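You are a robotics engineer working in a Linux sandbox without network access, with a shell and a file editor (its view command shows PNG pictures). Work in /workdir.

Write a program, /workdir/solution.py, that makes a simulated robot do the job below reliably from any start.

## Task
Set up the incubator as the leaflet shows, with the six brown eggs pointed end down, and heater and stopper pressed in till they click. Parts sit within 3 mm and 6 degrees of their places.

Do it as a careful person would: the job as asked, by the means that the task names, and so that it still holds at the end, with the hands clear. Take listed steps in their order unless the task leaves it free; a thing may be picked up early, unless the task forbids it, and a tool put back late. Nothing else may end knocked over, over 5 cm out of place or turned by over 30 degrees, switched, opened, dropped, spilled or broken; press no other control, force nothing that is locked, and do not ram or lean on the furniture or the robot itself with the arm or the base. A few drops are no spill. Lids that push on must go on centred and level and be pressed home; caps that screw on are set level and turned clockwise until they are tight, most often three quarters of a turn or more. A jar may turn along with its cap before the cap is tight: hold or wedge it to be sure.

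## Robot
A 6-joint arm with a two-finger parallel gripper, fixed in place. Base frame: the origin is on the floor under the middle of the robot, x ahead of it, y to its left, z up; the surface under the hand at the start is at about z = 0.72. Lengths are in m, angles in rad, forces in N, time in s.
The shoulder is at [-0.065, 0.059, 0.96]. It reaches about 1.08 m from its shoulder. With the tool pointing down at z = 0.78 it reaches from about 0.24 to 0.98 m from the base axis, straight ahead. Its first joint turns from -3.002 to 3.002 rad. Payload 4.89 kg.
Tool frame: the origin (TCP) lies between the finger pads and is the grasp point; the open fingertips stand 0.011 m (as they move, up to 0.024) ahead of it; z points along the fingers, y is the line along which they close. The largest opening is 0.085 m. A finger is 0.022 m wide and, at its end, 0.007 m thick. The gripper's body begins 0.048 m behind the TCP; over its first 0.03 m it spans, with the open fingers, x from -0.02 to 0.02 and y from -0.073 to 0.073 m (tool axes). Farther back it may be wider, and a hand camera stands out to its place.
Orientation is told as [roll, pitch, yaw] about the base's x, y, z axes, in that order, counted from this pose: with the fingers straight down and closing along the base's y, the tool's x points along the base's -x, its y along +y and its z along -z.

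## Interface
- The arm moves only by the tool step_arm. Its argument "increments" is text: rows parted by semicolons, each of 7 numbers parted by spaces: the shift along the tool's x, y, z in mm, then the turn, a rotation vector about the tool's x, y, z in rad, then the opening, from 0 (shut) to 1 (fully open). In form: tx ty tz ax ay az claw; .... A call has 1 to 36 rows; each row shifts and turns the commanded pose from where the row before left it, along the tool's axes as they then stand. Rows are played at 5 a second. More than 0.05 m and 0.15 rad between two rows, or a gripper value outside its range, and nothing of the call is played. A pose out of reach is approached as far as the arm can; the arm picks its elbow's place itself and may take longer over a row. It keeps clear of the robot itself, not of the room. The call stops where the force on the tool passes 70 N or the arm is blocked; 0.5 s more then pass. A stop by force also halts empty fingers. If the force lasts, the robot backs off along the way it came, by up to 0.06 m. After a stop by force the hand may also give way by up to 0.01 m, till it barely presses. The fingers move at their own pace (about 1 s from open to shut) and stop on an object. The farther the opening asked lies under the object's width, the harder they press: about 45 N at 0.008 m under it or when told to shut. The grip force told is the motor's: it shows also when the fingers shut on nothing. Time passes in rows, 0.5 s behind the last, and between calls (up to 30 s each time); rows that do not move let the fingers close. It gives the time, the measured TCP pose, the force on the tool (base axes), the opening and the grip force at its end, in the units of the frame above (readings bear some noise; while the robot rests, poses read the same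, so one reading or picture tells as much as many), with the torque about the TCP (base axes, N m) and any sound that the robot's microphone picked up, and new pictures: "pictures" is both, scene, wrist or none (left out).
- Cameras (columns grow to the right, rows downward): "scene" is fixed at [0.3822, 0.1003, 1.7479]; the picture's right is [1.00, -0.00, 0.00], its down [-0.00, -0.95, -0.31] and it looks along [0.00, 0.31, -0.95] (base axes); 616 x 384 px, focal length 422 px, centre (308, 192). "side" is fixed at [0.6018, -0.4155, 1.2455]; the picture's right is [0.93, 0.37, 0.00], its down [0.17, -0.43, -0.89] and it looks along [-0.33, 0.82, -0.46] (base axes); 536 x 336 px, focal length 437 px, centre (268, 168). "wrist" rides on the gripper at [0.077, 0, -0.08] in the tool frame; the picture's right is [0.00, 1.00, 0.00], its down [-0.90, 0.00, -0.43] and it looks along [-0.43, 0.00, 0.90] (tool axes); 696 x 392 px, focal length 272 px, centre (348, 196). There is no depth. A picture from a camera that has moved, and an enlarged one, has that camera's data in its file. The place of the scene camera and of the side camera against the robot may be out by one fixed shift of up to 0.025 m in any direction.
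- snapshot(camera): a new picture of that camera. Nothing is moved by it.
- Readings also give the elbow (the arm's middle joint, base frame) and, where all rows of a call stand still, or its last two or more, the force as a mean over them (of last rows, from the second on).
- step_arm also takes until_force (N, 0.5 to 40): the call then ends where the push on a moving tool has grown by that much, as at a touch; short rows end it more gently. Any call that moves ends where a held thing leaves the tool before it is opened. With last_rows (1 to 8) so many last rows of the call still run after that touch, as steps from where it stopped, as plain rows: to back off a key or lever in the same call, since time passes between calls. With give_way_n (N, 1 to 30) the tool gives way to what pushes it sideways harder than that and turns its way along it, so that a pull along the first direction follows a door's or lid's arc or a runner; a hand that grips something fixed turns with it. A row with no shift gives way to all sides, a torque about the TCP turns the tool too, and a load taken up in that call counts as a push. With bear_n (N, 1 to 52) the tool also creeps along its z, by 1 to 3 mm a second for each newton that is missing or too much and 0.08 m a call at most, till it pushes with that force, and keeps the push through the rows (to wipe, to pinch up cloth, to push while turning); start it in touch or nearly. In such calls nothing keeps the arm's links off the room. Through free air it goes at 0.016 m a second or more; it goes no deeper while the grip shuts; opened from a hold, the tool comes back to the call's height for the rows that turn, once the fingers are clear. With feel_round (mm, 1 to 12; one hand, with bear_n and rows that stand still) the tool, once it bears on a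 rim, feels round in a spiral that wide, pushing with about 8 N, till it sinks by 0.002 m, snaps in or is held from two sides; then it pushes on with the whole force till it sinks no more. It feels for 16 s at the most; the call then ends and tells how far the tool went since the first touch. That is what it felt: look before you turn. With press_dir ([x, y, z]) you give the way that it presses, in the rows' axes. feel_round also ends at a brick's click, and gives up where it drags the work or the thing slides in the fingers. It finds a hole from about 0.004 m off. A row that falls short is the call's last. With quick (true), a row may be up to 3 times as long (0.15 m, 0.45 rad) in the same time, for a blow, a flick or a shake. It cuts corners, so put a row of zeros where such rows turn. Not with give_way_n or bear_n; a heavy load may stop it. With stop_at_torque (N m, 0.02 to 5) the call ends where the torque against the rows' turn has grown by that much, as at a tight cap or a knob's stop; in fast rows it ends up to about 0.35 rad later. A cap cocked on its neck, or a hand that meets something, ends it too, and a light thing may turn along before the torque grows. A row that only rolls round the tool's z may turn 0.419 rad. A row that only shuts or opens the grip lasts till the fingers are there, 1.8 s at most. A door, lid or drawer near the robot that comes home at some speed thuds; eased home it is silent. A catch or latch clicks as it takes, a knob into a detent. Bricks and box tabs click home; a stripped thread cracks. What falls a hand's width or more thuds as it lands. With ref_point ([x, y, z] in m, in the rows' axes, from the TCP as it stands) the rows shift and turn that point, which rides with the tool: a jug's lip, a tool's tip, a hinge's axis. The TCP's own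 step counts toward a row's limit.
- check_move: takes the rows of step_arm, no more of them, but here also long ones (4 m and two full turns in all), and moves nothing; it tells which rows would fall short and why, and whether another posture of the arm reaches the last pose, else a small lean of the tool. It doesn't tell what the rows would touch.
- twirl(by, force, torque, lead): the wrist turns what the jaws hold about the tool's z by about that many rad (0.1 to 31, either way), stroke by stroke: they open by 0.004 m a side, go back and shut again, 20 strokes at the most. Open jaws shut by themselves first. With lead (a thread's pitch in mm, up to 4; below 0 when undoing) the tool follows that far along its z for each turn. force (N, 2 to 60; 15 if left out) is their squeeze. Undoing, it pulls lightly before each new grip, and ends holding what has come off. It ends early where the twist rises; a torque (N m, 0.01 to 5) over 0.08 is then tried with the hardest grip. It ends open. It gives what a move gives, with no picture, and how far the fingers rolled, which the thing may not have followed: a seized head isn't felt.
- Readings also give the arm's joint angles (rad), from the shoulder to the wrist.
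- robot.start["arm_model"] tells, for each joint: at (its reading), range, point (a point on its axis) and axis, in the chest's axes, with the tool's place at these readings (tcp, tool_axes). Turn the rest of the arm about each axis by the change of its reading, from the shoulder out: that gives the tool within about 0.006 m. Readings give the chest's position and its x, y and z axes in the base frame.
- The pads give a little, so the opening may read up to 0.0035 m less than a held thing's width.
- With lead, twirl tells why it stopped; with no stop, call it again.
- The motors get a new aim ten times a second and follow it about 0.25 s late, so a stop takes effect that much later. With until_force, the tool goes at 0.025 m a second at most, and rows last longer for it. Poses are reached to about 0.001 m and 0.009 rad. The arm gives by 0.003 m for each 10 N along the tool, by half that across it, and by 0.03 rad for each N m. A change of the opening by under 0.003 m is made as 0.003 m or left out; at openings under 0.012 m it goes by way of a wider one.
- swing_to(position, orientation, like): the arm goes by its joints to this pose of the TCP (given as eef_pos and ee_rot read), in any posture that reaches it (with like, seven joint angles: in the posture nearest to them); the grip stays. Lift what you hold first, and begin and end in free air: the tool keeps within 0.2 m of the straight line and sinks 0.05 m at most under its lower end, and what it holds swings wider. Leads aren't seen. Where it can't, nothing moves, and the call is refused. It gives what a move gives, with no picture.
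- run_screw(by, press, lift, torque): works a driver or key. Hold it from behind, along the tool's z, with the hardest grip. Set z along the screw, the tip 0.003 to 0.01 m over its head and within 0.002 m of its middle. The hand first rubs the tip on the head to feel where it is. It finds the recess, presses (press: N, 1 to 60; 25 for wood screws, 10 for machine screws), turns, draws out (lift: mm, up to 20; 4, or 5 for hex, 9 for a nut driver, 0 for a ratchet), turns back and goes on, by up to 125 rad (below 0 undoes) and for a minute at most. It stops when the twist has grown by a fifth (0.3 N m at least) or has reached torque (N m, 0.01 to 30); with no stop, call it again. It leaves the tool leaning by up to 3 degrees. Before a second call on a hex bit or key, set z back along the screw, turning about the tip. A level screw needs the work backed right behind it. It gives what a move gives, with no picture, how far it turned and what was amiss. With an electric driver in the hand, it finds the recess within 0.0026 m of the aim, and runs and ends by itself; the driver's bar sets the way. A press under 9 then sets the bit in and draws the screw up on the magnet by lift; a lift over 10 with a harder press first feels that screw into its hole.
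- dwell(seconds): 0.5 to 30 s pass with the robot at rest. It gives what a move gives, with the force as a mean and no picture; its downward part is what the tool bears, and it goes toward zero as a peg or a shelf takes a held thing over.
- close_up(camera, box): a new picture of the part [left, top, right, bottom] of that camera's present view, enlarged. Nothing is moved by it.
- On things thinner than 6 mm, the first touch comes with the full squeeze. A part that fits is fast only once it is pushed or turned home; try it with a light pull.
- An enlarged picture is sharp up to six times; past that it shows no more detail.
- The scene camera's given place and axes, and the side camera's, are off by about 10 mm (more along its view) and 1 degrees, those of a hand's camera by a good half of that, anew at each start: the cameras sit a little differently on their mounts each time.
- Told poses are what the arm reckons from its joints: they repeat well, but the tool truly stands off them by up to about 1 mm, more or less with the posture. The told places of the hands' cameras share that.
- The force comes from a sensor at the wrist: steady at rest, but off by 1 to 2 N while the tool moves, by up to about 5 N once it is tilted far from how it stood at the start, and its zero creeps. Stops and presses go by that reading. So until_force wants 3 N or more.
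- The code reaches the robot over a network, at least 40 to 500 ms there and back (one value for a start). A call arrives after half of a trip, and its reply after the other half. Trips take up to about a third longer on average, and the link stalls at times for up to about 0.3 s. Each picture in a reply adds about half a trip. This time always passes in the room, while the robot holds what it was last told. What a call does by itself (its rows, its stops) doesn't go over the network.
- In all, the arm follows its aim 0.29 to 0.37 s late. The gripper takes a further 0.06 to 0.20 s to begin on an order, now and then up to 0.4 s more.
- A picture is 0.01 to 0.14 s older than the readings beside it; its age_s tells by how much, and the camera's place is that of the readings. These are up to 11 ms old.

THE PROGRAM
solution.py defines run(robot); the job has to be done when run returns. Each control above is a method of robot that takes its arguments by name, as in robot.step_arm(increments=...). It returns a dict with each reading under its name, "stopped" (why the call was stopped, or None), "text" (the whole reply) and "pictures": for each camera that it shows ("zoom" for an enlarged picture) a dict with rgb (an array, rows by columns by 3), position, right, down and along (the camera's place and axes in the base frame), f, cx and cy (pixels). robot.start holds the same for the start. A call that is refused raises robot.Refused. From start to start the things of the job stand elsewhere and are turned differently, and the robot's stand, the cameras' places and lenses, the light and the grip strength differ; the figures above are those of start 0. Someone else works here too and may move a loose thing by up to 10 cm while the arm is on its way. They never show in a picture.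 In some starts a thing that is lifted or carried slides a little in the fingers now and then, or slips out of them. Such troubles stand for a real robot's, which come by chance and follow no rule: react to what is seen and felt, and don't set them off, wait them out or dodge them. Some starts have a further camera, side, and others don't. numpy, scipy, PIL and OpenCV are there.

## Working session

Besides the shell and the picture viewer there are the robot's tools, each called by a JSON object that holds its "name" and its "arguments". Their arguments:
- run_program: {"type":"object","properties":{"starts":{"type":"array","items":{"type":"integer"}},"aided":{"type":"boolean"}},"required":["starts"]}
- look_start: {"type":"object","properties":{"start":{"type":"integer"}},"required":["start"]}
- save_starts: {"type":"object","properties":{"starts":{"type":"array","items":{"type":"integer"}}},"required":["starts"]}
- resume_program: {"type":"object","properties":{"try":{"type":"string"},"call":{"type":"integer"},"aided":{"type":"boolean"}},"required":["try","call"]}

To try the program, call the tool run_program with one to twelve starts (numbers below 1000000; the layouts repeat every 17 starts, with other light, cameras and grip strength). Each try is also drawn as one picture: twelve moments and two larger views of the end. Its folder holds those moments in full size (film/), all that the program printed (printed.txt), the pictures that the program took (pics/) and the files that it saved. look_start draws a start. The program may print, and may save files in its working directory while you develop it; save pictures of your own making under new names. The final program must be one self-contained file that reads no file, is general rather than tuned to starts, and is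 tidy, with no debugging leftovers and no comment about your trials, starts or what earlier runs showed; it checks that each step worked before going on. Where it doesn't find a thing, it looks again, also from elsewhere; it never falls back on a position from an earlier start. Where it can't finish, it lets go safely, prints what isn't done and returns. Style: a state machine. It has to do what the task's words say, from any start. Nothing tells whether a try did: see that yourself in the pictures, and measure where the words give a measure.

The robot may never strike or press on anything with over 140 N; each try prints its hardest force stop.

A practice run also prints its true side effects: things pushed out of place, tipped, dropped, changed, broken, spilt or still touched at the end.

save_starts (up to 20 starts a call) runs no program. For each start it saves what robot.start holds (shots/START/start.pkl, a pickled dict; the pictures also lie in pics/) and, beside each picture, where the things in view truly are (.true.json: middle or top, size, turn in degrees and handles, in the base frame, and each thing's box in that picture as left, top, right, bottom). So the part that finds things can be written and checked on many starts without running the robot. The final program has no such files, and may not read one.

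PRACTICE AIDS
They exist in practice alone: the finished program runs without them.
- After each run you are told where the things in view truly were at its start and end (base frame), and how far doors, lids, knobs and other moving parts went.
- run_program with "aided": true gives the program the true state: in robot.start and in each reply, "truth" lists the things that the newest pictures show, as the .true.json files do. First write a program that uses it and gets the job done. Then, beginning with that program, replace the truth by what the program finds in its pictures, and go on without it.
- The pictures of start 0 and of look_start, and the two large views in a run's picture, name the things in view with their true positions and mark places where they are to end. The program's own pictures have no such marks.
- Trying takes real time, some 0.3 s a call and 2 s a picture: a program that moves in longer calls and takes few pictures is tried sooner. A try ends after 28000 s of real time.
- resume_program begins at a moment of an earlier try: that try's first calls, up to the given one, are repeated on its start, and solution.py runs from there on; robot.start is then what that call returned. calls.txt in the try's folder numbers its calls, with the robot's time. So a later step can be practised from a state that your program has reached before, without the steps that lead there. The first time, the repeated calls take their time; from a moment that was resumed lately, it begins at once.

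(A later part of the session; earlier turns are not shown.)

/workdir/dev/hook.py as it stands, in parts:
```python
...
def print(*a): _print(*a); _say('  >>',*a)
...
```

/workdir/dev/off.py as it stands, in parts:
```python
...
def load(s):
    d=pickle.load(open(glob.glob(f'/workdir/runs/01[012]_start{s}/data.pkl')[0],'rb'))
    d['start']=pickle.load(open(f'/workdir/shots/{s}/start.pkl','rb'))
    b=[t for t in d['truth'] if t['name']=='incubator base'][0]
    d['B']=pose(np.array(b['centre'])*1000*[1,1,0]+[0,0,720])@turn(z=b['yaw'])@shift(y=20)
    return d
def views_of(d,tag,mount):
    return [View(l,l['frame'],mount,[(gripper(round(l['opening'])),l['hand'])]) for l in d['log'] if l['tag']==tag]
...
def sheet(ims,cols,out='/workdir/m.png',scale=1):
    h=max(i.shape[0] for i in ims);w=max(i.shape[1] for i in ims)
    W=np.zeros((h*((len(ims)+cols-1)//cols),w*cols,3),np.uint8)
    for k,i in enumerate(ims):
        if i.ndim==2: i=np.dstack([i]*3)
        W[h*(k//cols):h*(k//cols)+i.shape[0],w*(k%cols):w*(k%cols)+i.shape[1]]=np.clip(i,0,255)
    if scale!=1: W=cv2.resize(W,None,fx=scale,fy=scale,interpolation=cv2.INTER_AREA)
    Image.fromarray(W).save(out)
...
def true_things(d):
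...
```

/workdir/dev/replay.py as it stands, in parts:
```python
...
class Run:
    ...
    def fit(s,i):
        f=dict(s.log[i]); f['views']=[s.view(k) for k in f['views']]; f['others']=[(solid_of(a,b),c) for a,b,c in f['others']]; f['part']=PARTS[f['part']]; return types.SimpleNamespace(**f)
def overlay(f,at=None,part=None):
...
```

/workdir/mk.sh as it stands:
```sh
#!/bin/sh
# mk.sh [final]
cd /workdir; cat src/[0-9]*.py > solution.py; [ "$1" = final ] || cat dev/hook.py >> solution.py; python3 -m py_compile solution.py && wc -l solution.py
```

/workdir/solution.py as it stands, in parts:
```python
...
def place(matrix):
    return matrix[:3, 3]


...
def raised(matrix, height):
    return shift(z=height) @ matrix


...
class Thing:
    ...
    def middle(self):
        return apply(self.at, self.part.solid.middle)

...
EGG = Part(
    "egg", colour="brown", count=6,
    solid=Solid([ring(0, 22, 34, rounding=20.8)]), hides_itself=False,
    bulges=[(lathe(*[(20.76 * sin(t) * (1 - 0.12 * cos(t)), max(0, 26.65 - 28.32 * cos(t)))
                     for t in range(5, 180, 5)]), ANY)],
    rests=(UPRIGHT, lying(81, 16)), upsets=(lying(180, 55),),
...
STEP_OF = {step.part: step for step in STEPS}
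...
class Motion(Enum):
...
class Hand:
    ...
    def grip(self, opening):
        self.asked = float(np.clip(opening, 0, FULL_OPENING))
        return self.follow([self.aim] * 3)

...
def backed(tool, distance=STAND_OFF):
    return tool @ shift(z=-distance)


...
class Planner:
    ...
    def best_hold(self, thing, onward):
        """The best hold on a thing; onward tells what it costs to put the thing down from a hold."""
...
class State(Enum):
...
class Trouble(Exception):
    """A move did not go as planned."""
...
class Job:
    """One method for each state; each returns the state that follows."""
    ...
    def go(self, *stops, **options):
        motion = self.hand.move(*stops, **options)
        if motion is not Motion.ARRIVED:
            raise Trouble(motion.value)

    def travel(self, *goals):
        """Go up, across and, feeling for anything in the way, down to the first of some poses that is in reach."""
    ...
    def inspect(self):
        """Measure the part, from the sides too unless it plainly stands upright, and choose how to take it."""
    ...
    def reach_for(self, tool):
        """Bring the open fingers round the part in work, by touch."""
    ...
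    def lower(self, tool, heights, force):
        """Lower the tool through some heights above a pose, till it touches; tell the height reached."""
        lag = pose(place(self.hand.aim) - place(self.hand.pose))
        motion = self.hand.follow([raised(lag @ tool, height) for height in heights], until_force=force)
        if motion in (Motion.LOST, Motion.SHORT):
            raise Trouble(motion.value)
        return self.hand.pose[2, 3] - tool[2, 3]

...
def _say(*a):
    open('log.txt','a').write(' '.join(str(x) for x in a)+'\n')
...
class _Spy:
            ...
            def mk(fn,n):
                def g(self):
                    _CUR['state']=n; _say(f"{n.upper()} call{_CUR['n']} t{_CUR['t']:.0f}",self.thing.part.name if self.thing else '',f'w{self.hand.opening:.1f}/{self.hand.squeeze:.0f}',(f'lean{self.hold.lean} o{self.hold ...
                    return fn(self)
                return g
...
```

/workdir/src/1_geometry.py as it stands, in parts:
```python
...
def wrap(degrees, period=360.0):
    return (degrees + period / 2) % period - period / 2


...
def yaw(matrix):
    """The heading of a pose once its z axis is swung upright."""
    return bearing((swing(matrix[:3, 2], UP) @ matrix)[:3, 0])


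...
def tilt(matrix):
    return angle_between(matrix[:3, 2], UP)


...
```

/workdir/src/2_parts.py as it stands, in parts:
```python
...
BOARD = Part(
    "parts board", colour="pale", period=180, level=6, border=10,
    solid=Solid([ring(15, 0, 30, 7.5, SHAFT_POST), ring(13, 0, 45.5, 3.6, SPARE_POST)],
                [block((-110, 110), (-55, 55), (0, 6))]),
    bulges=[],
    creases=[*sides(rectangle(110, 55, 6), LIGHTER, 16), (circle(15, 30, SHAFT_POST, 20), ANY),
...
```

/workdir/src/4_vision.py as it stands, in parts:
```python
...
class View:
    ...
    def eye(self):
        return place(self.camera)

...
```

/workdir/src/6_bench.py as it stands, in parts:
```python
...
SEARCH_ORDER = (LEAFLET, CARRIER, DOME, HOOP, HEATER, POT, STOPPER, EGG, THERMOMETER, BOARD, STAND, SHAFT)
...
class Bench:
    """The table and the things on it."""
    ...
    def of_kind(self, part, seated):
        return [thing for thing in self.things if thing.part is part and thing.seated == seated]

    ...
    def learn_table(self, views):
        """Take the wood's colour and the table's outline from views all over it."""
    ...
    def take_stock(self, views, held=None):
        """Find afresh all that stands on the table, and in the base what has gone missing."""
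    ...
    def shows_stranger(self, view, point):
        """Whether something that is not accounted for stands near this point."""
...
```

```bash
cd /workdir && cat > dev/t_gain.py <<'E'
exec(open('dev/off.py').read())
from multiprocessing import Pool
def one(a):
    s,level=a
    d=load(s); vs=views_of(d,'survey',d['mount']); T=true_things(d); t0=time.time()
    b=Bench(d['base']); b.learn_table(vs); g=np.exp(level-b.wood[2])
    for v in vs:
        v.rgb=np.minimum(255,v.rgb*g).astype(np.float32); v.smooth=cv2.GaussianBlur(v.rgb,(0,0),.9)
    b=Bench(d['base']); b.learn_table(vs); b.take_stock(vs); msg=[]
    for part in SEARCH_ORDER:
        got=b.of_kind(part,False)
        if len(got)!=part.count: msg.append(f'{part.name} {len(got)}')
        for th in got:
            tr=[(norm(th.middle-c),t) for p,c,at,t in T if p is part]
            if tr:
                e,t=min(tr,key=lambda x:x[0])
                if e>4 or abs(tilt(th.at)-t['tilt'])>15: msg.append(f"{part.name} e{e:.1f} tilt {tilt(th.at):.0f}/{t['tilt']}")
                if part is BOARD and abs(wrap(yaw(th.at)-t['yaw']))>5: msg.append('board yaw')
    strange=sum(b.shows_stranger(v,th.middle) for th in b.things if th.part.grips for v in [min(vs,key=lambda v:norm((v.eye-th.middle)[:2]))])
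    return f'{s} L{level} g{g:.2f} {time.time()-t0:.0f}s strangers {strange} {msg}'
cv2.setNumThreads(1)
for r in Pool(2).imap(one,[(s,float(l)) for l in sys.argv[1:] for s in range(17)]): print(r,flush=True)
E
OMP_NUM_THREADS=1 python3 dev/t_gain.py 5.15 5.3 4.65
```

```text
0 L5.15 g1.36 10s strangers 0 []
1 L5.15 g1.28 10s strangers 0 ['water pot e4.7 tilt 0/0', 'egg e8.2 tilt 81/2']
2 L5.15 g1.16 9s strangers 0 ['heater e5.8 tilt 17/14', 'water pot e5.4 tilt 0/0', 'egg e8.2 tilt 81/0']
3 L5.15 g1.24 10s strangers 0 ['water pot e4.1 tilt 0/0']
4 L5.15 g1.21 10s strangers 0 []
5 L5.15 g1.32 9s strangers 0 []
6 L5.15 g1.06 10s strangers 0 []
7 L5.15 g1.35 10s strangers 0 []
8 L5.15 g1.40 11s strangers 0 ['egg e6.6 tilt 81/0']
9 L5.15 g1.41 11s strangers 0 ['water pot e5.5 tilt 0/0']
10 L5.15 g1.12 9s strangers 0 []
11 L5.15 g1.23 9s strangers 0 ['thermometer e6.3 tilt 90/90']
12 L5.15 g1.17 9s strangers 0 []
13 L5.15 g1.25 9s strangers 0 ['thermometer e5.6 tilt 90/90']
14 L5.15 g1.25 10s strangers 0 ['egg e1.6 tilt 81/0']
15 L5.15 g1.39 9s strangers 0 []
16 L5.15 g1.42 10s strangers 0 []
0 L5.3 g1.58 9s strangers 1 []
1 L5.3 g1.48 9s strangers 0 ['egg carrier e4.3 tilt 0/0', 'water pot e4.6 tilt 0/0', 'egg e9.7 tilt 81/81']
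2 L5.3 g1.35 9s strangers 2 ['heater e5.4 tilt 16/14', 'water pot e5.4 tilt 0/0']
3 L5.3 g1.44 10s strangers 0 ['heater e4.0 tilt 7/0', 'water pot e4.2 tilt 0/0']
4 L5.3 g1.41 10s strangers 2 ['thermometer 0']
5 L5.3 g1.53 10s strangers 2 []
6 L5.3 g1.23 9s strangers 0 []
7 L5.3 g1.57 10s strangers 0 []
8 L5.3 g1.63 9s strangers 1 ['egg e6.3 tilt 81/0']
9 L5.3 g1.63 11s strangers 2 ['water pot e5.6 tilt 0/0']
10 L5.3 g1.30 10s strangers 2 []
11 L5.3 g1.43 11s strangers 2 ['heater 0', 'thermometer e6.3 tilt 90/90']
12 L5.3 g1.35 12s strangers 4 []
13 L5.3 g1.46 10s strangers 0 ['egg carrier e4.0 tilt 0/0']
14 L5.3 g1.45 10s strangers 1 []
15 L5.3 g1.62 10s strangers 2 []
16 L5.3 g1.65 10s strangers 0 []
0 L4.65 g0.83 10s strangers 0 []
1 L4.65 g0.77 10s strangers 0 ['water pot e4.1 tilt 0/0', 'egg e8.2 tilt 81/2']
2 L4.65 g0.70 10s strangers 0 ['heater e5.8 tilt 17/14', 'water pot e4.3 tilt 0/0', 'egg e8.1 tilt 81/0']
3 L4.65 g0.75 11s strangers 0 []
4 L4.65 g0.74 10s strangers 0 []
5 L4.65 g0.80 11s strangers 0 []
6 L4.65 g0.64 10s strangers 0 []
7 L4.65 g0.82 10s strangers 0 []
8 L4.65 g0.85 11s strangers 0 ['egg e6.6 tilt 81/0']
9 L4.65 g0.85 12s strangers 0 ['water pot e5.3 tilt 0/0']
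10 L4.65 g0.68 11s strangers 0 []
11 L4.65 g0.75 10s strangers 0 ['thermometer e6.5 tilt 90/90']
12 L4.65 g0.71 10s strangers 0 []
13 L4.65 g0.76 10s strangers 0 ['thermometer e5.7 tilt 90/90']
14 L4.65 g0.76 10s strangers 0 ['egg e1.6 tilt 81/0']
15 L4.65 g0.85 10s strangers 0 []
16 L4.65 g0.86 11s strangers 0 []
```

```bash
cd /workdir && cat > dev/sab.py <<'E'

# ---- dev only: drop things on purpose.  _SAB = {part name: (stage, nth grasp)}; stage lift / mid / hover
_GR=Counter()
def _drop(job,why):
    h=job.hand; w=h.asked
    _say('  !! SABOTAGE',why,job.thing.part.name,place(h.pose)); _print('!! drop',why,job.thing.part.name)
    h.grip(min(85,job.hold.grip.width+25)); h.grip(w)
    raise Trouble(Motion.LOST.value)
_g0=Job.grasp; _c0=Job.carry
def _g(self):
    r=_g0(self)
    if r is State.CARRY:
        _GR[self.thing.part.name]+=1
        if _SAB.get(self.thing.part.name)==('lift',_GR[self.thing.part.name]): _drop(self,'lift')
    return r
def _c(self):
    n=self.thing.part.name; s=_SAB.get(n,('',0))
    if s[1]==_GR[n] and s[0]=='mid':
        _SAB.pop(n); self.go(raised(self.hand.aim,45)); _drop(self,'mid')
    r=_c0(self)
    if s[1]==_GR[n] and s[0]=='hover' and r is State.INSERT:
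        _SAB.pop(n); _drop(self,'hover')
    return r
Job.grasp=_g; Job.carry=_c
E
cat > sab.sh <<'E'
#!/bin/sh
cd /workdir; ./mk.sh; echo "_SAB=$1" >> solution.py; cat dev/sab.py >> solution.py; python3 -m py_compile solution.py
E
chmod +x sab.sh; ./sab.sh "{n:('lift',1) for n in ('water pot','drive shaft','egg carrier','dome','heater','thermometer','stopper')}"
```

```text
2081 solution.py
```

{"name": "run_program", "arguments": {"starts": [105,102,113,3], "aided": true}}

```text
start 105: the program ran to its end; ended at 1155 s after 717 calls; force stops 0; side effects: none; picture: runs/031_start105/film.png
truly, at the start (base frame, m): incubator base middle [0.438, 0.432, 0.744], turned -45.0 degrees; blue water pot middle [0.247, 0.371, 0.73], turned -124.0 degrees; blue water pot middle [0.376, 0.25, 0.73], turned -47.0 degrees; stem thermometer middle [0.206, 0.553, 0.743], turned -130.0 degrees; brown egg middle [0.482, 0.255, 0.755], turned -45.0 degrees; brown egg middle [0.528, 0.302, 0.755], turned -45.0 degrees; clear dome middle [0.348, 0.666, 0.77], turned -47.0 degrees; brown egg middle [0.575, 0.256, 0.755], turned -45.0 degrees; brown egg middle [0.551, 0.092, 0.747], turned 45.0 degrees; white egg carrier middle [0.68, 0.358, 0.74], turned -33.0 degrees; brown egg middle [0.622, 0.209, 0.755], turned -45.0 degrees; black drive shaft middle [0.32, 0.48, 0.761], turned -45.0 degrees; brown egg middle [0.529, 0.209, 0.755], turned -45.0 degrees; yellow heater middle [0.095, 0.505, 0.736], turned 63.0 degrees; blue filler stopper middle [0.235, 0.455, 0.736], turned -159.0 degrees; wooden egg stand middle [0.552, 0.232, 0.732], turned -45.0 degrees
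truly, at the end (base frame, m): incubator base middle [0.438, 0.432, 0.744], turned -45.0 degrees; blue water pot middle [0.486, 0.413, 0.742], turned 135.0 degrees; blue water pot middle [0.418, 0.481, 0.742], turned -45.0 degrees; stem thermometer middle [0.452, 0.447, 0.857], turned -45.0 degrees; brown egg middle [0.409, 0.487, 0.788], turned -14.0 degrees; brown egg middle [0.51, 0.462, 0.788], turned 28.0 degrees; clear dome middle [0.452, 0.446, 0.807], turned -78.0 degrees; brown egg middle [0.394, 0.429, 0.788], turned 59.0 degrees; brown egg middle [0.436, 0.388, 0.788], turned 60.0 degrees; white egg carrier middle [0.452, 0.446, 0.776], turned 15.0 degrees; brown egg middle [0.467, 0.503, 0.788], turned 1.0 degrees; black drive shaft middle [0.452, 0.446, 0.771], turned -45.0 degrees; brown egg middle [0.495, 0.404, 0.788], turned -48.0 degrees; yellow heater middle [0.452, 0.446, 0.863], turned 27.0 degrees; blue filler stopper middle [0.387, 0.339, 0.771], turned -151.0 degrees; incubator parts board middle [0.24, 0.52, 0.743], turned -45.0 degrees
!! drop lift water pot
grasp: the part has slipped out of the fingers
!! drop lift drive shaft
grasp: the part has slipped out of the fingers
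!! drop lift egg carrier
grasp: the part has slipped out of the fingers
the egg carrier does not seem to sit well
!! drop lift dome
grasp: the part has slipped out of the fingers
!! drop lift heater
grasp: the part has slipped out of the fingers
!! drop lift thermometer
grasp: the part has slipped out of the fingers
!! drop lift stopper
grasp: the part has slipped out of the fingers
the incubator is set up
TRUTH [('base', 0), ('pot', 0), ('pot', 0), ('thermometer', 0), ('egg', 0), ('egg', 0), ('dome', 0), ('egg', 0), ('egg', 0), ('carrier', 0), ('egg', 0), ('shaft', 0), ('egg', 0), ('heater', 0), ('stopper', 0), ('board', 0)]

start 102: the program ran to its end; ended at 839 s after 469 calls; force stops 0; side effects: hatch brown egg5 on the floor; picture: runs/031_start102/film.png
truly, at the start (base frame, m): incubator base middle [0.38, 0.448, 0.744], turned -45.0 degrees; blue water pot middle [0.257, 0.331, 0.73], turned 158.0 degrees; blue water pot middle [0.469, 0.581, 0.73], turned -123.0 degrees; stem thermometer middle [0.159, 0.398, 0.737], turned 11.0 degrees; brown egg middle [0.34, 0.208, 0.747], turned 118.0 degrees; brown egg middle [0.449, 0.302, 0.755], turned -45.0 degrees; clear dome middle [0.283, 0.665, 0.77], turned -45.0 degrees; brown egg middle [0.496, 0.255, 0.755], turned -45.0 degrees; brown egg middle [0.519, 0.09, 0.747], turned 28.0 degrees; white egg carrier middle [0.604, 0.358, 0.74], turned -46.0 degrees; brown egg middle [0.542, 0.209, 0.755], turned -45.0 degrees; black drive shaft middle [0.25, 0.48, 0.761], turned -45.0 degrees; brown egg middle [0.449, 0.209, 0.755], turned -45.0 degrees; yellow heater middle [0.1, 0.493, 0.739], turned -11.0 degrees; blue filler stopper middle [0.318, 0.266, 0.73], turned -126.0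 degrees; wooden egg stand middle [0.472, 0.232, 0.732], turned -45.0 degrees
truly, at the end (base frame, m): incubator base middle [0.38, 0.448, 0.744], turned -45.0 degrees; blue water pot middle [0.428, 0.427, 0.742], turned 135.0 degrees; blue water pot middle [0.36, 0.496, 0.742], turned -45.0 degrees; stem thermometer middle [0.159, 0.398, 0.737], turned 11.0 degrees; brown egg middle [0.409, 0.52, 0.788], turned 142.0 degrees; brown egg middle [0.336, 0.446, 0.788], turned 54.0 degrees; clear dome middle [0.283, 0.665, 0.77], turned -45.0 degrees; brown egg middle [0.351, 0.505, 0.788], turned -29.0 degrees; brown egg middle [0.33, -0.03, 0.02], turned 18.0 degrees; white egg carrier middle [0.394, 0.462, 0.776], turned -45.0 degrees; brown egg middle [0.379, 0.405, 0.788], turned 3.0 degrees; black drive shaft middle [0.394, 0.462, 0.771], turned -45.0 degrees; brown egg middle [0.437, 0.42, 0.788], turned -34.0 degrees; yellow heater middle [0.1, 0.493, 0.739], turned -11.0 degrees; blue filler stopper middle [0.318, 0.266, 0.73], turned -126.0 degrees; wooden egg stand middle [0.472, 0.232, 0.732], turned -45.0 degrees
!! drop lift water pot
grasp: the part has slipped out of the fingers
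!! drop lift drive shaft
grasp: the part has slipped out of the fingers
!! drop lift egg carrier
grasp: the part has slipped out of the fingers
the egg is not where it was
no egg is to be seen
no egg is to be seen
the egg is not where it was
no egg is to be seen
no egg is to be seen
the egg is not where it was
no egg is to be seen
no egg is to be seen
the egg is not where it was
no egg is to be seen
no egg is to be seen
no egg is to be seen
giving up: too many tries at egg 6
not done: egg, dome, heater, thermometer, stopper
TRUTH [('base', 0), ('pot', 0), ('pot', 0), ('thermometer', 90), ('egg', 1), ('egg', 0), ('dome', 0), ('egg', 0), ('egg', 81), ('carrier', 0), ('egg', 0), ('shaft', 0), ('egg', 0), ('heater', 12), ('stopper', 0), ('stand', 0)]

start 113: the program ran to its end; ended at 1203 s after 709 calls; force stops 0; side effects: none; picture: runs/031_start113/film.png
truly, at the start (base frame, m): incubator base middle [0.486, 0.412, 0.744], turned -45.0 degrees; blue water pot middle [0.567, 0.56, 0.73], turned 54.0 degrees; blue water pot middle [0.371, 0.278, 0.73], turned 40.0 degrees; stem thermometer middle [0.269, 0.346, 0.737], turned 176.0 degrees; brown egg middle [0.454, 0.165, 0.747], turned 60.0 degrees; brown egg middle [0.555, 0.267, 0.755], turned -45.0 degrees; clear dome middle [0.393, 0.624, 0.77], turned -50.0 degrees; brown egg middle [0.602, 0.22, 0.755], turned -45.0 degrees; brown egg middle [0.585, 0.059, 0.747], turned -25.0 degrees; white egg carrier middle [0.715, 0.322, 0.74], turned -46.0 degrees; brown egg middle [0.73, 0.155, 0.747], turned 128.0 degrees; black drive shaft middle [0.356, 0.445, 0.761], turned -45.0 degrees; brown egg middle [0.555, 0.173, 0.755], turned -45.0 degrees; yellow heater middle [0.238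, 0.465, 0.742], turned 41.0 degrees; blue filler stopper middle [0.131, 0.476, 0.73], turned 7.0 degrees; wooden egg stand middle [0.578, 0.197, 0.732], turned -45.0 degrees
truly, at the end (base frame, m): incubator base middle [0.486, 0.412, 0.744], turned -45.0 degrees; blue water pot middle [0.467, 0.46, 0.742], turned -45.0 degrees; blue water pot middle [0.534, 0.392, 0.742], turned -45.0 degrees; stem thermometer middle [0.252, 0.329, 0.724], turned 152.0 degrees; brown egg middle [0.442, 0.411, 0.788], turned 87.0 degrees; brown egg middle [0.516, 0.484, 0.788], turned -78.0 degrees; clear dome middle [0.5, 0.425, 0.807], turned -68.0 degrees; brown egg middle [0.484, 0.369, 0.788], turned -56.0 degrees; brown egg middle [0.458, 0.469, 0.788], turned 27.0 degrees; white egg carrier middle [0.5, 0.426, 0.776], turned -45.0 degrees; brown egg middle [0.558, 0.441, 0.788], turned 156.0 degrees; black drive shaft middle [0.5, 0.426, 0.771], turned -45.0 degrees; brown egg middle [0.542, 0.383, 0.788], turned 23.0 degrees; yellow heater middle [0.5, 0.425, 0.863], turned 16.0 degrees; blue filler stopper middle [0.131, 0.476, 0.73], turned 7.0 degrees; iron hoop middle [0.133, 0.68, 0.73], turned -45.0 degrees
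!! drop lift water pot
grasp: the part has slipped out of the fingers
!! drop lift drive shaft
grasp: the part has slipped out of the fingers
!! drop lift egg carrier
grasp: the part has slipped out of the fingers
!! drop lift dome
grasp: the part has slipped out of the fingers
!! drop lift heater
grasp: the part has slipped out of the fingers
!! drop lift thermometer
grasp: the part has slipped out of the fingers
the thermometer is not where it was
the thermometer is not where it was
no thermometer is to be seen
the thermometer is not where it was
the thermometer is not where it was
the thermometer is not where it was
the thermometer is not where it was
the thermometer is not where it was
the thermometer is not where it was
the thermometer is not where it was
the thermometer is not where it was
giving up: too many tries at thermometer 1
not done: thermometer, stopper
TRUTH [('base', 0), ('pot', 0), ('pot', 0), ('thermometer', 62), ('egg', 0), ('egg', 0), ('dome', 0), ('egg', 0), ('egg', 0), ('carrier', 0), ('egg', 0), ('shaft', 0), ('egg', 1), ('heater', 0), ('stopper', 0), ('hoop', 0)]

start 3: the program ran to its end; ended at 932 s after 546 calls; force stops 0; side effects: hatch brown egg5 on the floor; picture: runs/031_start3/film.png
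truly, at the start (base frame, m): incubator base middle [0.438, 0.432, 0.744], turned -45.0 degrees; blue water pot middle [0.247, 0.371, 0.73], turned -124.0 degrees; blue water pot middle [0.375, 0.25, 0.73], turned -47.0 degrees; stem thermometer middle [0.206, 0.553, 0.743], turned -130.0 degrees; brown egg middle [0.482, 0.255, 0.755], turned -45.0 degrees; brown egg middle [0.528, 0.302, 0.755], turned -45.0 degrees; clear dome middle [0.348, 0.666, 0.77], turned -47.0 degrees; brown egg middle [0.575, 0.256, 0.755], turned -45.0 degrees; brown egg middle [0.551, 0.092, 0.747], turned 45.0 degrees; white egg carrier middle [0.68, 0.358, 0.74], turned -33.0 degrees; brown egg middle [0.622, 0.209, 0.755], turned -45.0 degrees; black drive shaft middle [0.32, 0.48, 0.761], turned -45.0 degrees; brown egg middle [0.529, 0.209, 0.755], turned -45.0 degrees; yellow heater middle [0.095, 0.505, 0.736], turned 63.0 degrees; blue filler stopper middle [0.235, 0.455, 0.736], turned -159.0 degrees; incubator parts board middle [0.24, 0.52, 0.743], turned -45.0 degrees
truly, at the end (base frame, m): incubator base middle [0.438, 0.432, 0.744], turned -45.0 degrees; blue water pot middle [0.485, 0.413, 0.742], turned 135.0 degrees; blue water pot middle [0.418, 0.48, 0.742], turned -45.0 degrees; stem thermometer middle [0.204, 0.55, 0.743], turned -130.0 degrees; brown egg middle [0.509, 0.462, 0.788], turned -71.0 degrees; brown egg middle [0.409, 0.488, 0.788], turned 47.0 degrees; clear dome middle [0.348, 0.666, 0.77], turned -47.0 degrees; brown egg middle [0.394, 0.43, 0.788], turned -44.0 degrees; brown egg middle [0.498, -0.128, 0.02], turned 141.0 degrees; white egg carrier middle [0.452, 0.446, 0.776], turned 15.0 degrees; brown egg middle [0.437, 0.388, 0.788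], turned -12.0 degrees; black drive shaft middle [0.452, 0.447, 0.771], turned -45.0 degrees; brown egg middle [0.466, 0.504, 0.788], turned 7.0 degrees; yellow heater middle [0.095, 0.505, 0.736], turned 63.0 degrees; blue filler stopper middle [0.235, 0.455, 0.736], turned -159.0 degrees; wooden plunger middle [0.199, 0.841, 0.789], turned -45.0 degrees
!! drop lift water pot
grasp: the part has slipped out of the fingers
!! drop lift drive shaft
grasp: the part has slipped out of the fingers
!! drop lift egg carrier
grasp: the part has slipped out of the fingers
carry: the part has slipped out of the fingers
the egg is not where it was
the egg is not where it was
no egg is to be seen
no egg is to be seen
the egg is not where it was
the egg is not where it was
no egg is to be seen
the egg is not where it was
no egg is to be seen
no egg is to be seen
no egg is to be seen
no egg is to be seen
giving up: too many tries at egg 6
not done: egg, dome, heater, thermometer, stopper
TRUTH [('base', 0), ('pot', 0), ('pot', 0), ('thermometer', 90), ('egg', 0), ('egg', 0), ('dome', 0), ('egg', 0), ('egg', 81), ('carrier', 0), ('egg', 0), ('shaft', 1), ('egg', 0), ('heater', 0), ('stopper', 0), ('plunger', 0)]
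```

```bash
cd /workdir; grep -n -m1 "INSPECT.* egg w" runs/031_start102/log.txt; awk '/INSPECT.* egg w/{c++} c>=1' runs/031_start102/log.txt | cut -c1-220 | head -42; echo ======; grep -n "slipped" runs/031_start3/log.txt; grep -B16 -A3 "carry: the part" runs/031_start3/log.txt | cut -c1-300
```

```text
136:INSPECT call222 t386 egg w85.2/0 
INSPECT call222 t386 egg w85.2/0 
   fit#214 egg sup 1.00 seen 1.00 at [518.47  90.18 747.8 ] moved [ 0.45 -0.69 -0.55] tilt 0.0 turned [-0.    0.    0.77]
   fit#215 egg sup 1.00 seen 1.00 at [518.42  90.09 747.86] moved [0.09 1.35 5.86] tilt 1.8 turned [ 11.61 -90.07 -81.56]
GRASP call225 t390 egg w85.2/0 lean0 o56 g41.6/12
   call228 t395 {'until_force': 10} pos [518.1  90.  805.1] F [-0.1, -0.1, 0.1] w56.4/0 heard: thud, thud
   fit#216 egg sup 0.35 seen 1.00 at [519.2   89.99 741.97] moved [ 0.73 -0.18 -5.82] tilt 0.0 turned [ 0.   -0.    1.89]
   fit#217 egg sup 0.05 seen 1.00 at [518.61  90.91 742.06] moved [-0.58  0.92  0.09] tilt 0.0 turned [-0.    0.    0.04]
  >> the egg is not where it was
SURVEY call229 t395 egg w56.4/0 
CHOOSE call237 t405 egg w85.2/0 
INSPECT call237 t405 egg w85.2/0 
   fit#245 egg sup 1.00 seen 1.00 at [339.63 208.04 748.03] moved [ 0.32 -0.34 -0.28] tilt 0.0 turned [ 0. -0.  1.]
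   fit#246 egg sup 1.00 seen 1.00 at [339.62 208.07 748.03] moved [ 0.   -0.31  6.06] tilt 0.5 turned [ 12.72 -89.77 -83.99]
GRASP call240 t415 egg w85.2/0 lean-10 o56 g41.6/12
   call243 t420 {'until_force': 10} pos [348.3 211.  804.6] F [0.0, 0.2, 0.2] w56.4/0 
   fit#247 egg sup 1.00 seen 1.00 at [339.7  208.18 748.74] moved [0.07 0.14 0.71] tilt 0.0 turned [ 0.   -0.    4.97]
   fit#248 egg sup 1.00 seen 1.00 at [339.93 208.37 748.41] moved [ 0.23  0.19 -0.33] tilt 0.0 turned [ 0.   -0.    0.14]
   call245 t424 {'until_force': 5} pos [341.2 208.7 760.8] F [0.0, 0.3, 0.2] w56.4/0 
CARRY call248 t429 egg w41.1/8 
   call251 t434 {'until_force': 10} pos [409.7 521.7 851.3] F [-0.3, 0.2, -0.3] w41.1/8 
INSERT call251 t434 egg w41.1/8 
   load#249 [1.00 [-0.17  0.13  0.92] -0.0] [1.00 [-1.3   0.16  1.57] 2.2] slide 0.9
   fit#250 base sup 0.92 seen 0.25 at [379.44 447.85 743.98] moved [0.3  0.29 0.11] tilt 0.0 turned [-0.   -0.    0.01]
   fit#251 egg carrier sup 0.89 seen 0.78 at [393.39 462.22 776.63] moved [-0.06 -0.14 -0.08] tilt 0.0 turned [-0.04 -0.01 -0.01]
   call254 t437 {'until_force': 6} pos [410.  521.6 821.9] F [-0.1, 0.0, -0.2] w41.1/8 
   call256 t442 {'until_force': 6} pos [410.  521.7 800.5] F [-0.1, 0.2, -0.3] w41.1/8 
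VERIFY call258 t446 egg w50.4/0 
   fit#252 base sup 0.98 seen 0.23 at [378.97 447.68 744.01] moved [-0.47 -0.17  0.04] tilt 0.0 turned [ 0. -0.  0.]
   fit#253 egg carrier sup 0.92 seen 0.26 at [393.13 463.64 776.7 ] moved [0.22 1.58 0.03] tilt 3.5 turned [-3.43  0.62 -0.  ]
   fit#254 egg sup 1.00 seen 1.00 at [409.03 522.35 785.01] moved [ 0.55  1.98 -3.73] tilt 5.4 turned [-5.14  1.52  3.34]
   sits egg True [-1.01  1.79 -3.73] tilt 5.4 twist 0.0
CHOOSE call262 t448 egg w85.2/0 
INSPECT call262 t448 egg w85.2/0 
   fit#255 egg sup 1.00 seen 1.00 at [541.89 208.78 755.82] moved [ 0.18  0.01 -0.06] tilt 0.0 turned [-0.    0.    0.95]
   fit#256 egg sup 1.00 seen 1.00 at [541.86 208.78 755.84] moved [-0.15  0.01  6.29] tilt 0.4 turned [ 11.35 -90.3  -84.43]
GRASP call265 t452 egg w85.2/0 lean0 o56 g41.6/6
   fit#257 egg sup 1.00 seen 1.00 at [541.98 208.87 756.16] moved [0.09 0.09 0.34] tilt 0.0 turned [-0.    0.   -3.05]
   fit#258 egg sup 1.00 seen 1.00 at [541.97 208.96 756.41] moved [-0.01  0.09  0.25] tilt 0.0 turned [0.   0.   2.95]
   call269 t459 {'until_force': 5} pos [541.7 209.3 774.9] F [-0.1, -0.3, 0.3] w56.4/0 
CARRY call272 t464 egg w41.1/9 
INSERT call274 t467 egg w41.1/9 
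   load#259 [0.98 [-0.    0.65  0.44] -0.0] [0.96 [-1.23  0.68  1.36] 2.8] slide 0.8
======
14:  >> grasp: the part has slipped out of the fingers
78:  >> grasp: the part has slipped out of the fingers
113:  >> grasp: the part has slipped out of the fingers
146:  >> carry: the part has slipped out of the fingers
   call216 t359 {'until_force': 6} pos [452.1 445.9 794.4] F [-0.1, -0.7, 2.5] w28.9/41 
VERIFY call218 t362 egg carrier w38.5/0 
   fit#220 base sup 0.81 seen 0.49 at [438.14 431.42 744.08] moved [ 0.14 -0.39  0.07] tilt 0.2 turned [ 0.   -0.   -0.01]
   fit#221 egg carrier sup 0.91 seen 0.86 at [451.78 445.47 776.58] moved [-0.55 -0.54 -0.22] tilt 0.0 turned [-0.01 -0.    0.07]
   sits egg carrier True [-0.01 -0.77 -0.22] tilt 0.0 twist -0.0
CHOOSE call222 t365 egg carrier w85.3/0 
INSPECT call222 t365 egg w85.3/0 
   fit#222 egg sup 1.00 seen 1.00 at [551.16  91.29 749.57] moved [-0.25 -1.69 -1.21] tilt 0.0 turned [ 0.   -0.   -3.07]
   fit#223 egg sup 1.00 seen 1.00 at [551.05  91.26 748.47] moved [0.38 1.46 4.03] tilt 2.3 turned [  0.63 -92.48 -92.5 ]
GRASP call225 t368 egg w85.3/0 lean0 o56 g41.6/12
   call228 t374 {'until_force': 10} pos [551.8  90.6 806.4] F [-0.3, -0.3, 0.8] w55.9/0 
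   fit#224 egg sup 1.00 seen 1.00 at [551.16  91.4  748.34] moved [-0.01  0.11 -1.23] tilt 0.0 turned [-0.   -0.   -0.12]
   fit#225 egg sup 1.00 seen 1.00 at [551.19  91.51 748.19] moved [ 0.03  0.11 -0.15] tilt 0.0 turned [-0.    0.    1.13]
   call230 t377 {'until_force': 5} pos [551.4  90.6 760.4] F [0.0, -0.5, 0.9] w55.9/0 
CARRY call234 t383 egg w41.1/12 
   call236 t385 {} pos [510.4 197.  849.4] F [-0.3, -0.3, 0.3] w36.9/0 stopped in row 5: the held thing left the tool; the commanded pose is now the measured one
  >> carry: the part has slipped out of the fingers
RECOVER call236 t385 egg w36.9/0 
   call237 t387 {} pos [510.4 197.  849.5] F [-0.1, -0.7, 0.6] w55.9/0 heard: thud
SURVEY call238 t389 egg w55.9/0 
```

```bash
cd /workdir && for d in runs/0{1[3-9],2,3}*; do [ -f $d/log.txt ] || continue; echo "$d egg: $(grep -h '^CARRY.* egg w' $d/log.txt | sed 's/.*\///' | tr -d '\n' | cut -c1-40) pot: $(grep -h '^CARRY.* pot w' $d/log.txt | sed 's/.*\///' | tr -d '\n'| cut -c1-12) dome: $(grep -h '^CARRY.* dome w' $d/log.txt | sed 's/.*\///' | tr -d '\n'| cut -c1-8) | $(awk '/^[A-Z_]+ call/{p=$4" "$5; st=$1} /held thing left/{printf "OUT(%s %s) ", st, p} /has slid/{printf "slid(%s) ", p}' $d/log.txt)"; done; grep -rli "crack\|broken" runs/*/printed.txt | head
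```

```text
runs/013_start15 egg:  pot: 17  dome:  | 
runs/014_start14 egg:  pot:  dome:  | 
runs/014_start4 egg:  pot:  dome:  | 
runs/015_start15 egg:  pot: 18 18 18 18  dome:  | slid(water pot) slid(water pot) slid(drive shaft) slid(drive shaft) 
runs/017_start15 egg: 6 11 5 7 6 11 12  pot: 18 18  dome: 39  | 
runs/019_start0 egg: 7 6 8 10 9 9  pot: 18 17  dome: 36 31  | slid(drive shaft) OUT(GRASP egg w85.0/0) OUT(GRASP egg w85.3/0) OUT(GRASP egg w85.0/0) OUT(CARRY dome w51.1/36) slid(thermometer w33.1/35) 
runs/019_start1 egg: 11 9 9 9 10 10  pot: 17 18  dome: 34  | slid(drive shaft) slid(egg w41.2/11) 
runs/020_start19 egg: 11 11 16 11 16 14  pot: 22 22  dome: 47  | OUT(GRASP egg w85.3/0) 
runs/020_start21 egg: 14 16 14 16 14  pot: 19 17 19 18  dome:  | slid(water pot) slid(drive shaft) OUT(GRASP egg w84.7/0) slid(egg w40.8/14) 
runs/020_start23 egg: 9 8 7 6 8 8  pot: 17 17  dome: 26  | 
runs/020_start24 egg: 8 9 8 9 8 8  pot: 18 18 19  dome: 24  | slid(water pot) slid(drive shaft) 
runs/020_start25 egg: 8 12 12 12 9 9  pot: 16 17  dome: 43  | slid(drive shaft) 
runs/020_start26 egg: 8 7 6 8 6 7  pot: 17 17  dome: 29  | OUT(GRASP thermometer w84.8/0) 
runs/020_start28 egg: 11 6 11 10 9 11  pot: 18 17 18 18  dome: 38  | slid(water pot) slid(water pot) slid(egg w41.2/10) 
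runs/020_start30 egg: 7 11 8 11 8 9 10 10 9  pot: 18 18  dome:  | slid(drive shaft) OUT(INSERT egg w40.5/8) slid(egg w41.3/10) slid(egg w41.3/10) 
runs/028_start24 egg: 8 9 7 8 9 8  pot: 18 18 19  dome: 32  | slid(water pot) 
runs/028_start25 egg: 12 12 12 12 12 7  pot: 16 17  dome: 43  | 
runs/028_start26 egg: 8 6 8 7 8 9  pot: 18 17  dome: 29  | 
runs/028_start30 egg: 11 11 9 10 11 8  pot: 18 19  dome: 30  | 
runs/029_start100 egg: 10 7 9 7 9 8  pot: 18 18  dome: 28  | 
runs/029_start101 egg: 8 8 9 9 7 10  pot: 20 19  dome: 33  | 
runs/029_start102 egg: 7 8 8 9 6 8  pot: 19 18  dome: 32  | 
runs/029_start103 egg: 10 10 8 10 9 9  pot: 17 16  dome: 35  | 
runs/029_start104 egg: 12 13 12 13 13 14  pot: 19 18  dome: 40  | 
runs/029_start105 egg: 8 9 9 9 9 11  pot: 19 18 18  dome: 31  | slid(water pot) OUT(GRASP egg w85.1/0) 
runs/029_start106 egg: 12 15 15 15 14 14  pot: 19 21 17  dome:  | OUT(GRASP egg w84.7/0) OUT(CARRY egg w40.9/14) 
runs/029_start107 egg: 10 10 8 10 8 11  pot: 17 17  dome: 32  | 
runs/029_start108 egg: 9 12 12 12 8 12  pot: 20 20  dome: 33  | OUT(GRASP egg w85.3/0) OUT(GRASP dome w85.3/0) 
runs/029_start112 egg: 11 8 7 11 8 10  pot: 16 16  dome: 31  | 
runs/029_start113 egg: 10 6 7 10 6 9  pot: 18 18  dome: 29  | 
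runs/029_start114 egg: 10 10 10 7 8 7  pot: 18 17  dome: 30  | 
runs/031_start102 egg: 8 9 6 9 7  pot: 18 19  dome:  | 
runs/031_start105 egg: 9 11 9 10 10 8  pot: 19 19  dome: 30  | 
runs/031_start113 egg: 8 9 6 7 9 11  pot: 18 18  dome: 28  | 
runs/031_start3 egg: 12 12 15 12 11 8  pot: 20 20  dome:  | OUT(CARRY egg w41.1/12) 
```

```bash
cd /workdir && cat > t.py <<'E'
exec(open('/workdir/dev/replay.py').read())
r=Run('031_start102')
ims=overlay(r.fit(214))+overlay(r.fit(216))[1:]
i=[k for k,f in enumerate(r.log) if f['state']=='survey' and f['n']>229][0]
j=[k for k,f in enumerate(r.log) if f['state']=='survey' and f['n']<229][-1]
for k in (j,i):
    vs=r.fit(k).views; ims.append(min(vs,key=lambda v:norm(v.eye[:2]-(519,90))).rgb)
sheet(ims,2)
E
python3 t.py; sed -n 222,230p runs/031_start102/calls.txt
```

```text
222 386.1 s close_up
223 389.6 s step_arm
224 389.8 s snapshot
225 390.1 s close_up
226 391.6 s check_move
227 393.5 s step_arm
228 394.9 s step_arm
229 395.1 s close_up
230 397.7 s step_arm
```

View /workdir/m.png

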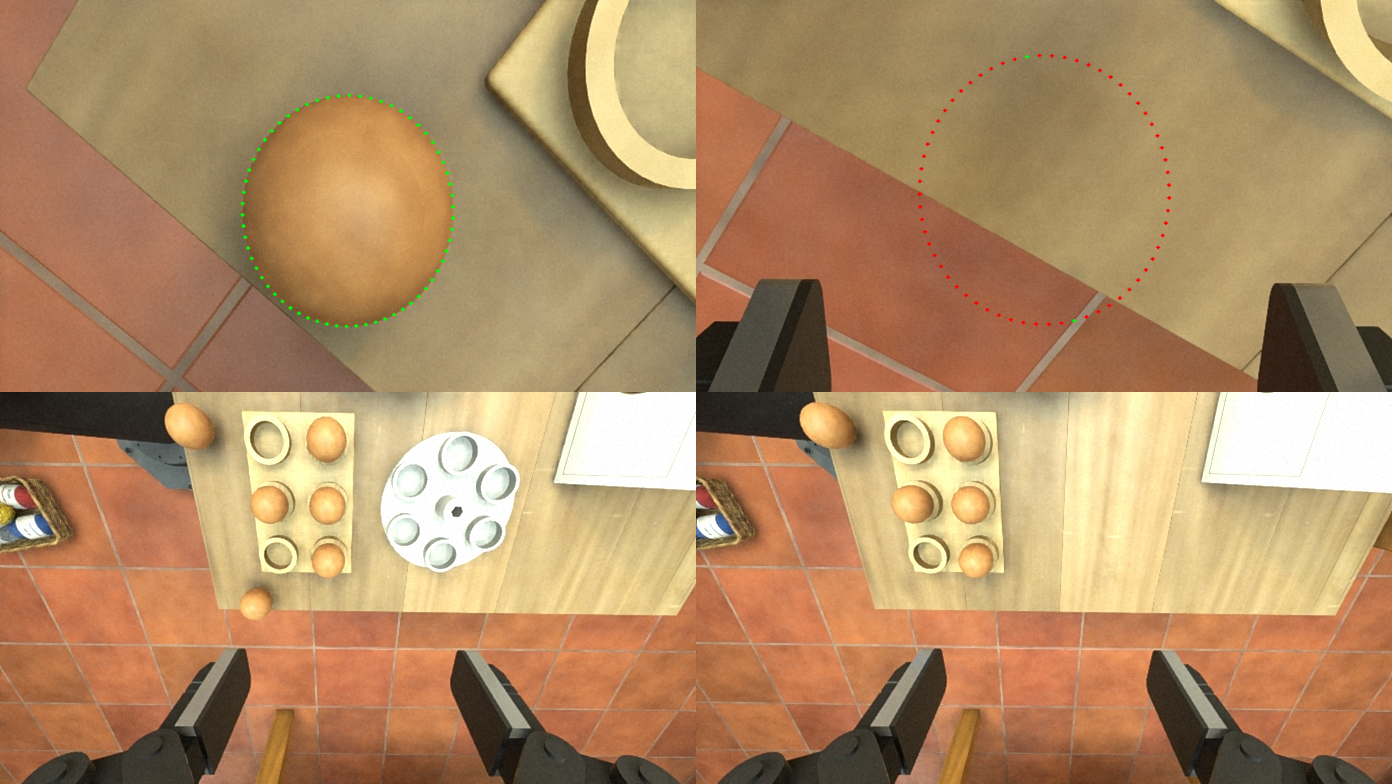

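```bash
cd /workdir && for d in runs/0{19,2,3}*; do [ -f $d/log.txt ] || continue; awk -v d=$d '/^GRASP/{g=$0; n++} /held thing left/{print d, "lift#" n, g; print "        ", substr($0,1,110)}' $d/log.txt; done | cut -c1-170; echo; for d in runs/0{19,2,3}*; do [ -f $d/log.txt ] || continue; awk -v d=$d '/^GRASP/{g=$4" "$5" "$NF; n++} /has slid/{print d, "lift#" n, g, $0}' $d/log.txt; done | cut -c1-150; grep -h "^GRASP.* egg w" runs/0{28,29,31}*/log.txt | awk '{print $NF}' | sort | uniq -c; grep -A1 "^INSPECT.* egg w" runs/029_start102/log.txt | grep fit | cut -c1-110
```

```text
runs/019_start0 lift#6 GRASP call135 t205 egg w85.0/0 lean0 o56 g41.6/12
            call142 t217 {} pos [448.9 301.6 797.3] F [-0.3, 0.0, 0.8] w38.5/0 stopped in row 6: the held thing left th
runs/019_start0 lift#7 GRASP call155 t242 egg w85.3/0 lean0 o56 g41.6/6
            call163 t255 {} pos [449.2 301.7 804.3] F [0.1, -0.4, 0.3] w37.4/0 stopped in row 6: the held thing left th
runs/019_start0 lift#9 GRASP call198 t314 egg w85.0/0 lean0 o56 g41.6/6
            call206 t328 {} pos [496.4 252.1 804.4] F [-0.5, 0.0, -0.3] w38.5/0 stopped in row 6: the held thing left t
runs/019_start0 lift#14 GRASP call309 t487 dome w85.3/0 lean0 o66 g52.4/6.5
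            call318 t500 {} pos [308.5 618.  947.5] F [-0.6, 0.3, 1.3] w42.8/0 stopped in row 4: the held thing left th
runs/020_start19 lift#6 GRASP call139 t206 egg w85.3/0 lean0 o56 g41.6/6
            call146 t218 {} pos [519.9 231.2 803. ] F [-0.4, -0.9, 0.0] w38.4/0 stopped in row 6: the held thing left t
runs/020_start21 lift#10 GRASP call251 t374 egg w84.7/0 lean0 o56 g41.6/12
            call258 t386 {} pos [573.5 127.4 789.8] F [-0.3, -0.2, -0.4] w38.1/0 stopped in row 6: the held thing left 
runs/020_start26 lift#13 GRASP call350 t508 thermometer w84.8/0 lean90 o42 g34/8
            call359 t547 {} pos [435.7 436.6 785.2] F [0.2, -0.6, -0.2] w26.4/0 stopped in row 6: the held thing left t
runs/020_start30 lift#9 GRASP call218 t305 egg w84.8/0 lean0 o56 g41.6/12
            call234 t328 {'until_force': 7} pos [526.3 541.9 816.1] F [-1.2, -0.5, 1.5] w38.9/2 stopped in row 6: the h
runs/029_start105 lift#9 GRASP call244 t382 egg w85.1/0 lean0 o56 g41.6/12
            call252 t395 {} pos [481.7 253.9 795.5] F [0.8, 0.2, 0.5] w38.8/0 stopped in row 6: the held thing left the
runs/029_start106 lift#8 GRASP call193 t267 egg w84.7/0 lean0 o56 g41.6/12
            call201 t280 {} pos [572.8 127.4 790.8] F [0.0, 0.2, -0.3] w37.4/0 stopped in row 6: the held thing left th
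runs/029_start106 lift#12 GRASP call310 t454 egg w85.1/0 lean0 o56 g41.6/12
            call320 t470 {} pos [565.5 436.6 883.3] F [0.1, 0.6, 0.1] w38.5/0 stopped in row 6: the held thing left the
runs/029_start108 lift#8 GRASP call199 t315 egg w85.3/0 lean0 o56 g41.6/6
            call206 t328 {} pos [697.2 243.3 802.9] F [0.1, 0.1, -0.6] w37.7/0 stopped in row 6: the held thing left th
runs/029_start108 lift#12 GRASP call334 t523 dome w85.3/0 lean0 o66 g52.4/6.5
            call341 t535 {} pos [502.5 712.8 853.6] F [0.6, -0.1, -0.6] w44.5/0 stopped in row 6: the held thing left t
runs/031_start3 lift#8 GRASP call225 t368 egg w85.3/0 lean0 o56 g41.6/12
            call236 t385 {} pos [510.4 197.  849.4] F [-0.3, -0.3, 0.3] w36.9/0 stopped in row 5: the held thing left t

runs/019_start0 lift#3 drive shaft g11.9/16   >> the drive shaft has slid 3 mm in the fingers
runs/019_start0 lift#18 thermometer w85.3/0 g34/8   >> the thermometer has slid 5 mm in the fingers
runs/019_start1 lift#3 drive shaft g11.9/16   >> the drive shaft has slid 3 mm in the fingers
runs/019_start1 lift#5 egg w85.2/0 g41.6/6   >> the egg has slid 3 mm in the fingers
runs/020_start21 lift#3 water pot g55.7/6   >> the water pot has slid 4 mm in the fingers
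runs/020_start21 lift#4 drive shaft g11.9/16   >> the drive shaft has slid 3 mm in the fingers
runs/020_start21 lift#11 egg w84.7/0 g41.6/6   >> the egg has slid 4 mm in the fingers
runs/020_start24 lift#2 water pot g55.7/6   >> the water pot has slid 3 mm in the fingers
runs/020_start24 lift#4 drive shaft g11.9/16   >> the drive shaft has slid 3 mm in the fingers
runs/020_start25 lift#3 drive shaft g11.9/16   >> the drive shaft has slid 4 mm in the fingers
runs/020_start28 lift#2 water pot g55.7/6   >> the water pot has slid 3 mm in the fingers
runs/020_start28 lift#2 water pot g55.7/6   >> the water pot has slid 11 mm in the fingers
runs/020_start28 lift#8 egg w84.8/0 g41.6/12   >> the egg has slid 3 mm in the fingers
runs/020_start30 lift#3 drive shaft g11.9/16   >> the drive shaft has slid 3 mm in the fingers
runs/020_start30 lift#10 egg w85.3/0 g41.6/12   >> the egg has slid 5 mm in the fingers
runs/020_start30 lift#10 egg w85.3/0 g41.6/12   >> the egg has slid 12 mm in the fingers
runs/028_start24 lift#2 water pot g55.7/6   >> the water pot has slid 8 mm in the fingers
runs/029_start105 lift#1 water pot g55.7/6   >> the water pot has slid 5 mm in the fingers
     74 g41.6/12
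     49 g41.6/6
   fit#79 egg sup 1.00 seen 1.00 at [518.37  89.75 747.76] moved [-0.21 -0.66  0.07] tilt 0.0 turned [ 0.    0
   fit#89 egg sup 1.00 seen 1.00 at [339.87 208.37 747.54] moved [-0.06 -0.11 -1.05] tilt 0.0 turned [ 0.   -0
   fit#99 egg sup 1.00 seen 1.00 at [542.19 208.52 755.17] moved [ 0.25 -0.5  -0.79] tilt 0.0 turned [ 0.   -0
   fit#109 egg sup 1.00 seen 1.00 at [448.76 208.44 755.52] moved [-0.18  0.11 -0.  ] tilt 0.0 turned [-0.   -
   fit#119 egg sup 1.00 seen 1.00 at [495.38 255.09 755.31] moved [-0.09 -0.1  -0.11] tilt 0.0 turned [-0.    
   fit#129 egg sup 1.00 seen 1.00 at [448.66 302.38 755.25] moved [ 0.09  0.32 -1.17] tilt 0.0 turned [-0.    
```

```bash
cd /workdir && for d in runs/0{28,29,31}*; do echo -n "$d: "; awk '/^GRASP/{g=$4($5=="carrier"?"C":"")":"$NF; n++; first=1} /load#/{if(first && $NF>=1.8) {printf "#%d %s %s%s%s%s (%s) | ", n, g, $3,$4,$5,$6,$NF}; first=0} /held thing left/{printf "#%d OUT %s | ", n, g}' $d/log.txt; echo; done | cut -c1-330
```

```text
runs/028_start24: #2 water:g55.7/6 [0.020.077.97]-0.0] (8.0) | #3 drive:g11.9/16 [-0.0.340.19]0.0] (3.1) | 
runs/028_start25: 
runs/028_start26: 
runs/028_start30: #1 water:g55.7/3.5 [-0.010.543.28]-0.0] (3.3) | #3 drive:g11.9/16 [-0.0.180.2] (3.2) | 
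runs/029_start100: 
runs/029_start101: 
runs/029_start102: #3 drive:g11.9/16 [-0.0.190.2] (2.7) | #16 thermometer:g34/8 [-2.55-0.053.06]0.0] (4.0) | 
runs/029_start103: 
runs/029_start104: #3 drive:g11.9/16 [-0.0.540.62]-0.0] (3.5) | #10 egg:g41.6/6 [-0.0.580.01]0.0] (2.8) | 
runs/029_start105: #1 water:g55.7/6 [0.0.095.37]-0.0] (5.4) | #4 drive:g11.9/16 [-0.-0.120.1] (3.0) | #9 OUT egg:g41.6/12 | #11 egg:g41.6/12 [-0.0.010.26]0.0] (2.9) | 
runs/029_start106: #8 OUT egg:g41.6/12 | #12 OUT egg:g41.6/12 | 
runs/029_start107: #3 drive:g11.9/16 [0.01-0.24-2.63] (3.9) | #14 thermometer:g34/8 [-1.46-0.191.23]0.0] (1.9) | 
runs/029_start108: #3 drive:g11.9/16 [0.0.130.48]-0.0] (3.2) | #8 OUT egg:g41.6/6 | #12 OUT dome:g52.4/6.5 | 
runs/029_start112: #1 water:g55.7/6 [-0.0.060.31]0.0] (3.0) | 
runs/029_start113: 
runs/029_start114: #3 drive:g11.9/16 [-0.-0.180.32]-0.0] (2.9) | #13 thermometer:g34/4 [-1.590.771.34]0.0] (2.2) | 
runs/031_start102: 
runs/031_start105: #2 water:g55.7/6 [0.-0.430.36] (3.2) | 
runs/031_start113: 
runs/031_start3: #8 OUT egg:g41.6/12 | 
```

```bash
cd /workdir && cat > dev/x9.py <<'E'

def run(robot):
    job = Job(robot); state = State.FIND_BASE
    while state is not State.CHOOSE:
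        state = getattr(job, state.name.lower())()
    bench, planner, hand = job.bench, job.planner, job.hand
    planner.hold_for_seat = lambda t, s: planner.best_hold(t, lambda h: 0)
    job.step = STEP_OF[EGG]
    eggs = sorted(bench.of_kind(EGG, False), key=lambda e: -e.middle[2])[:4]
    for egg, most in zip(eggs, (5.5, 8, 12, 41)):
        job.thing = egg
        if job.inspect() is not State.GRASP: continue
        tool = egg.at @ job.hold.tool; hand.asked = job.hold.opening
        job.travel(backed(tool)); job.reach_for(tool)
        hand.grip(41.6 - most)
        r = robot.dwell(seconds=1.5)
        print(egg.middle.round(), most, r["gripper_width"], r["finger_force"], r.get("heard"))
        hand.grip(52); job.go(backed(tool))
E
cat src/[0-9]*.py dev/x9.py > solution.py
```

```text
(no output)
```

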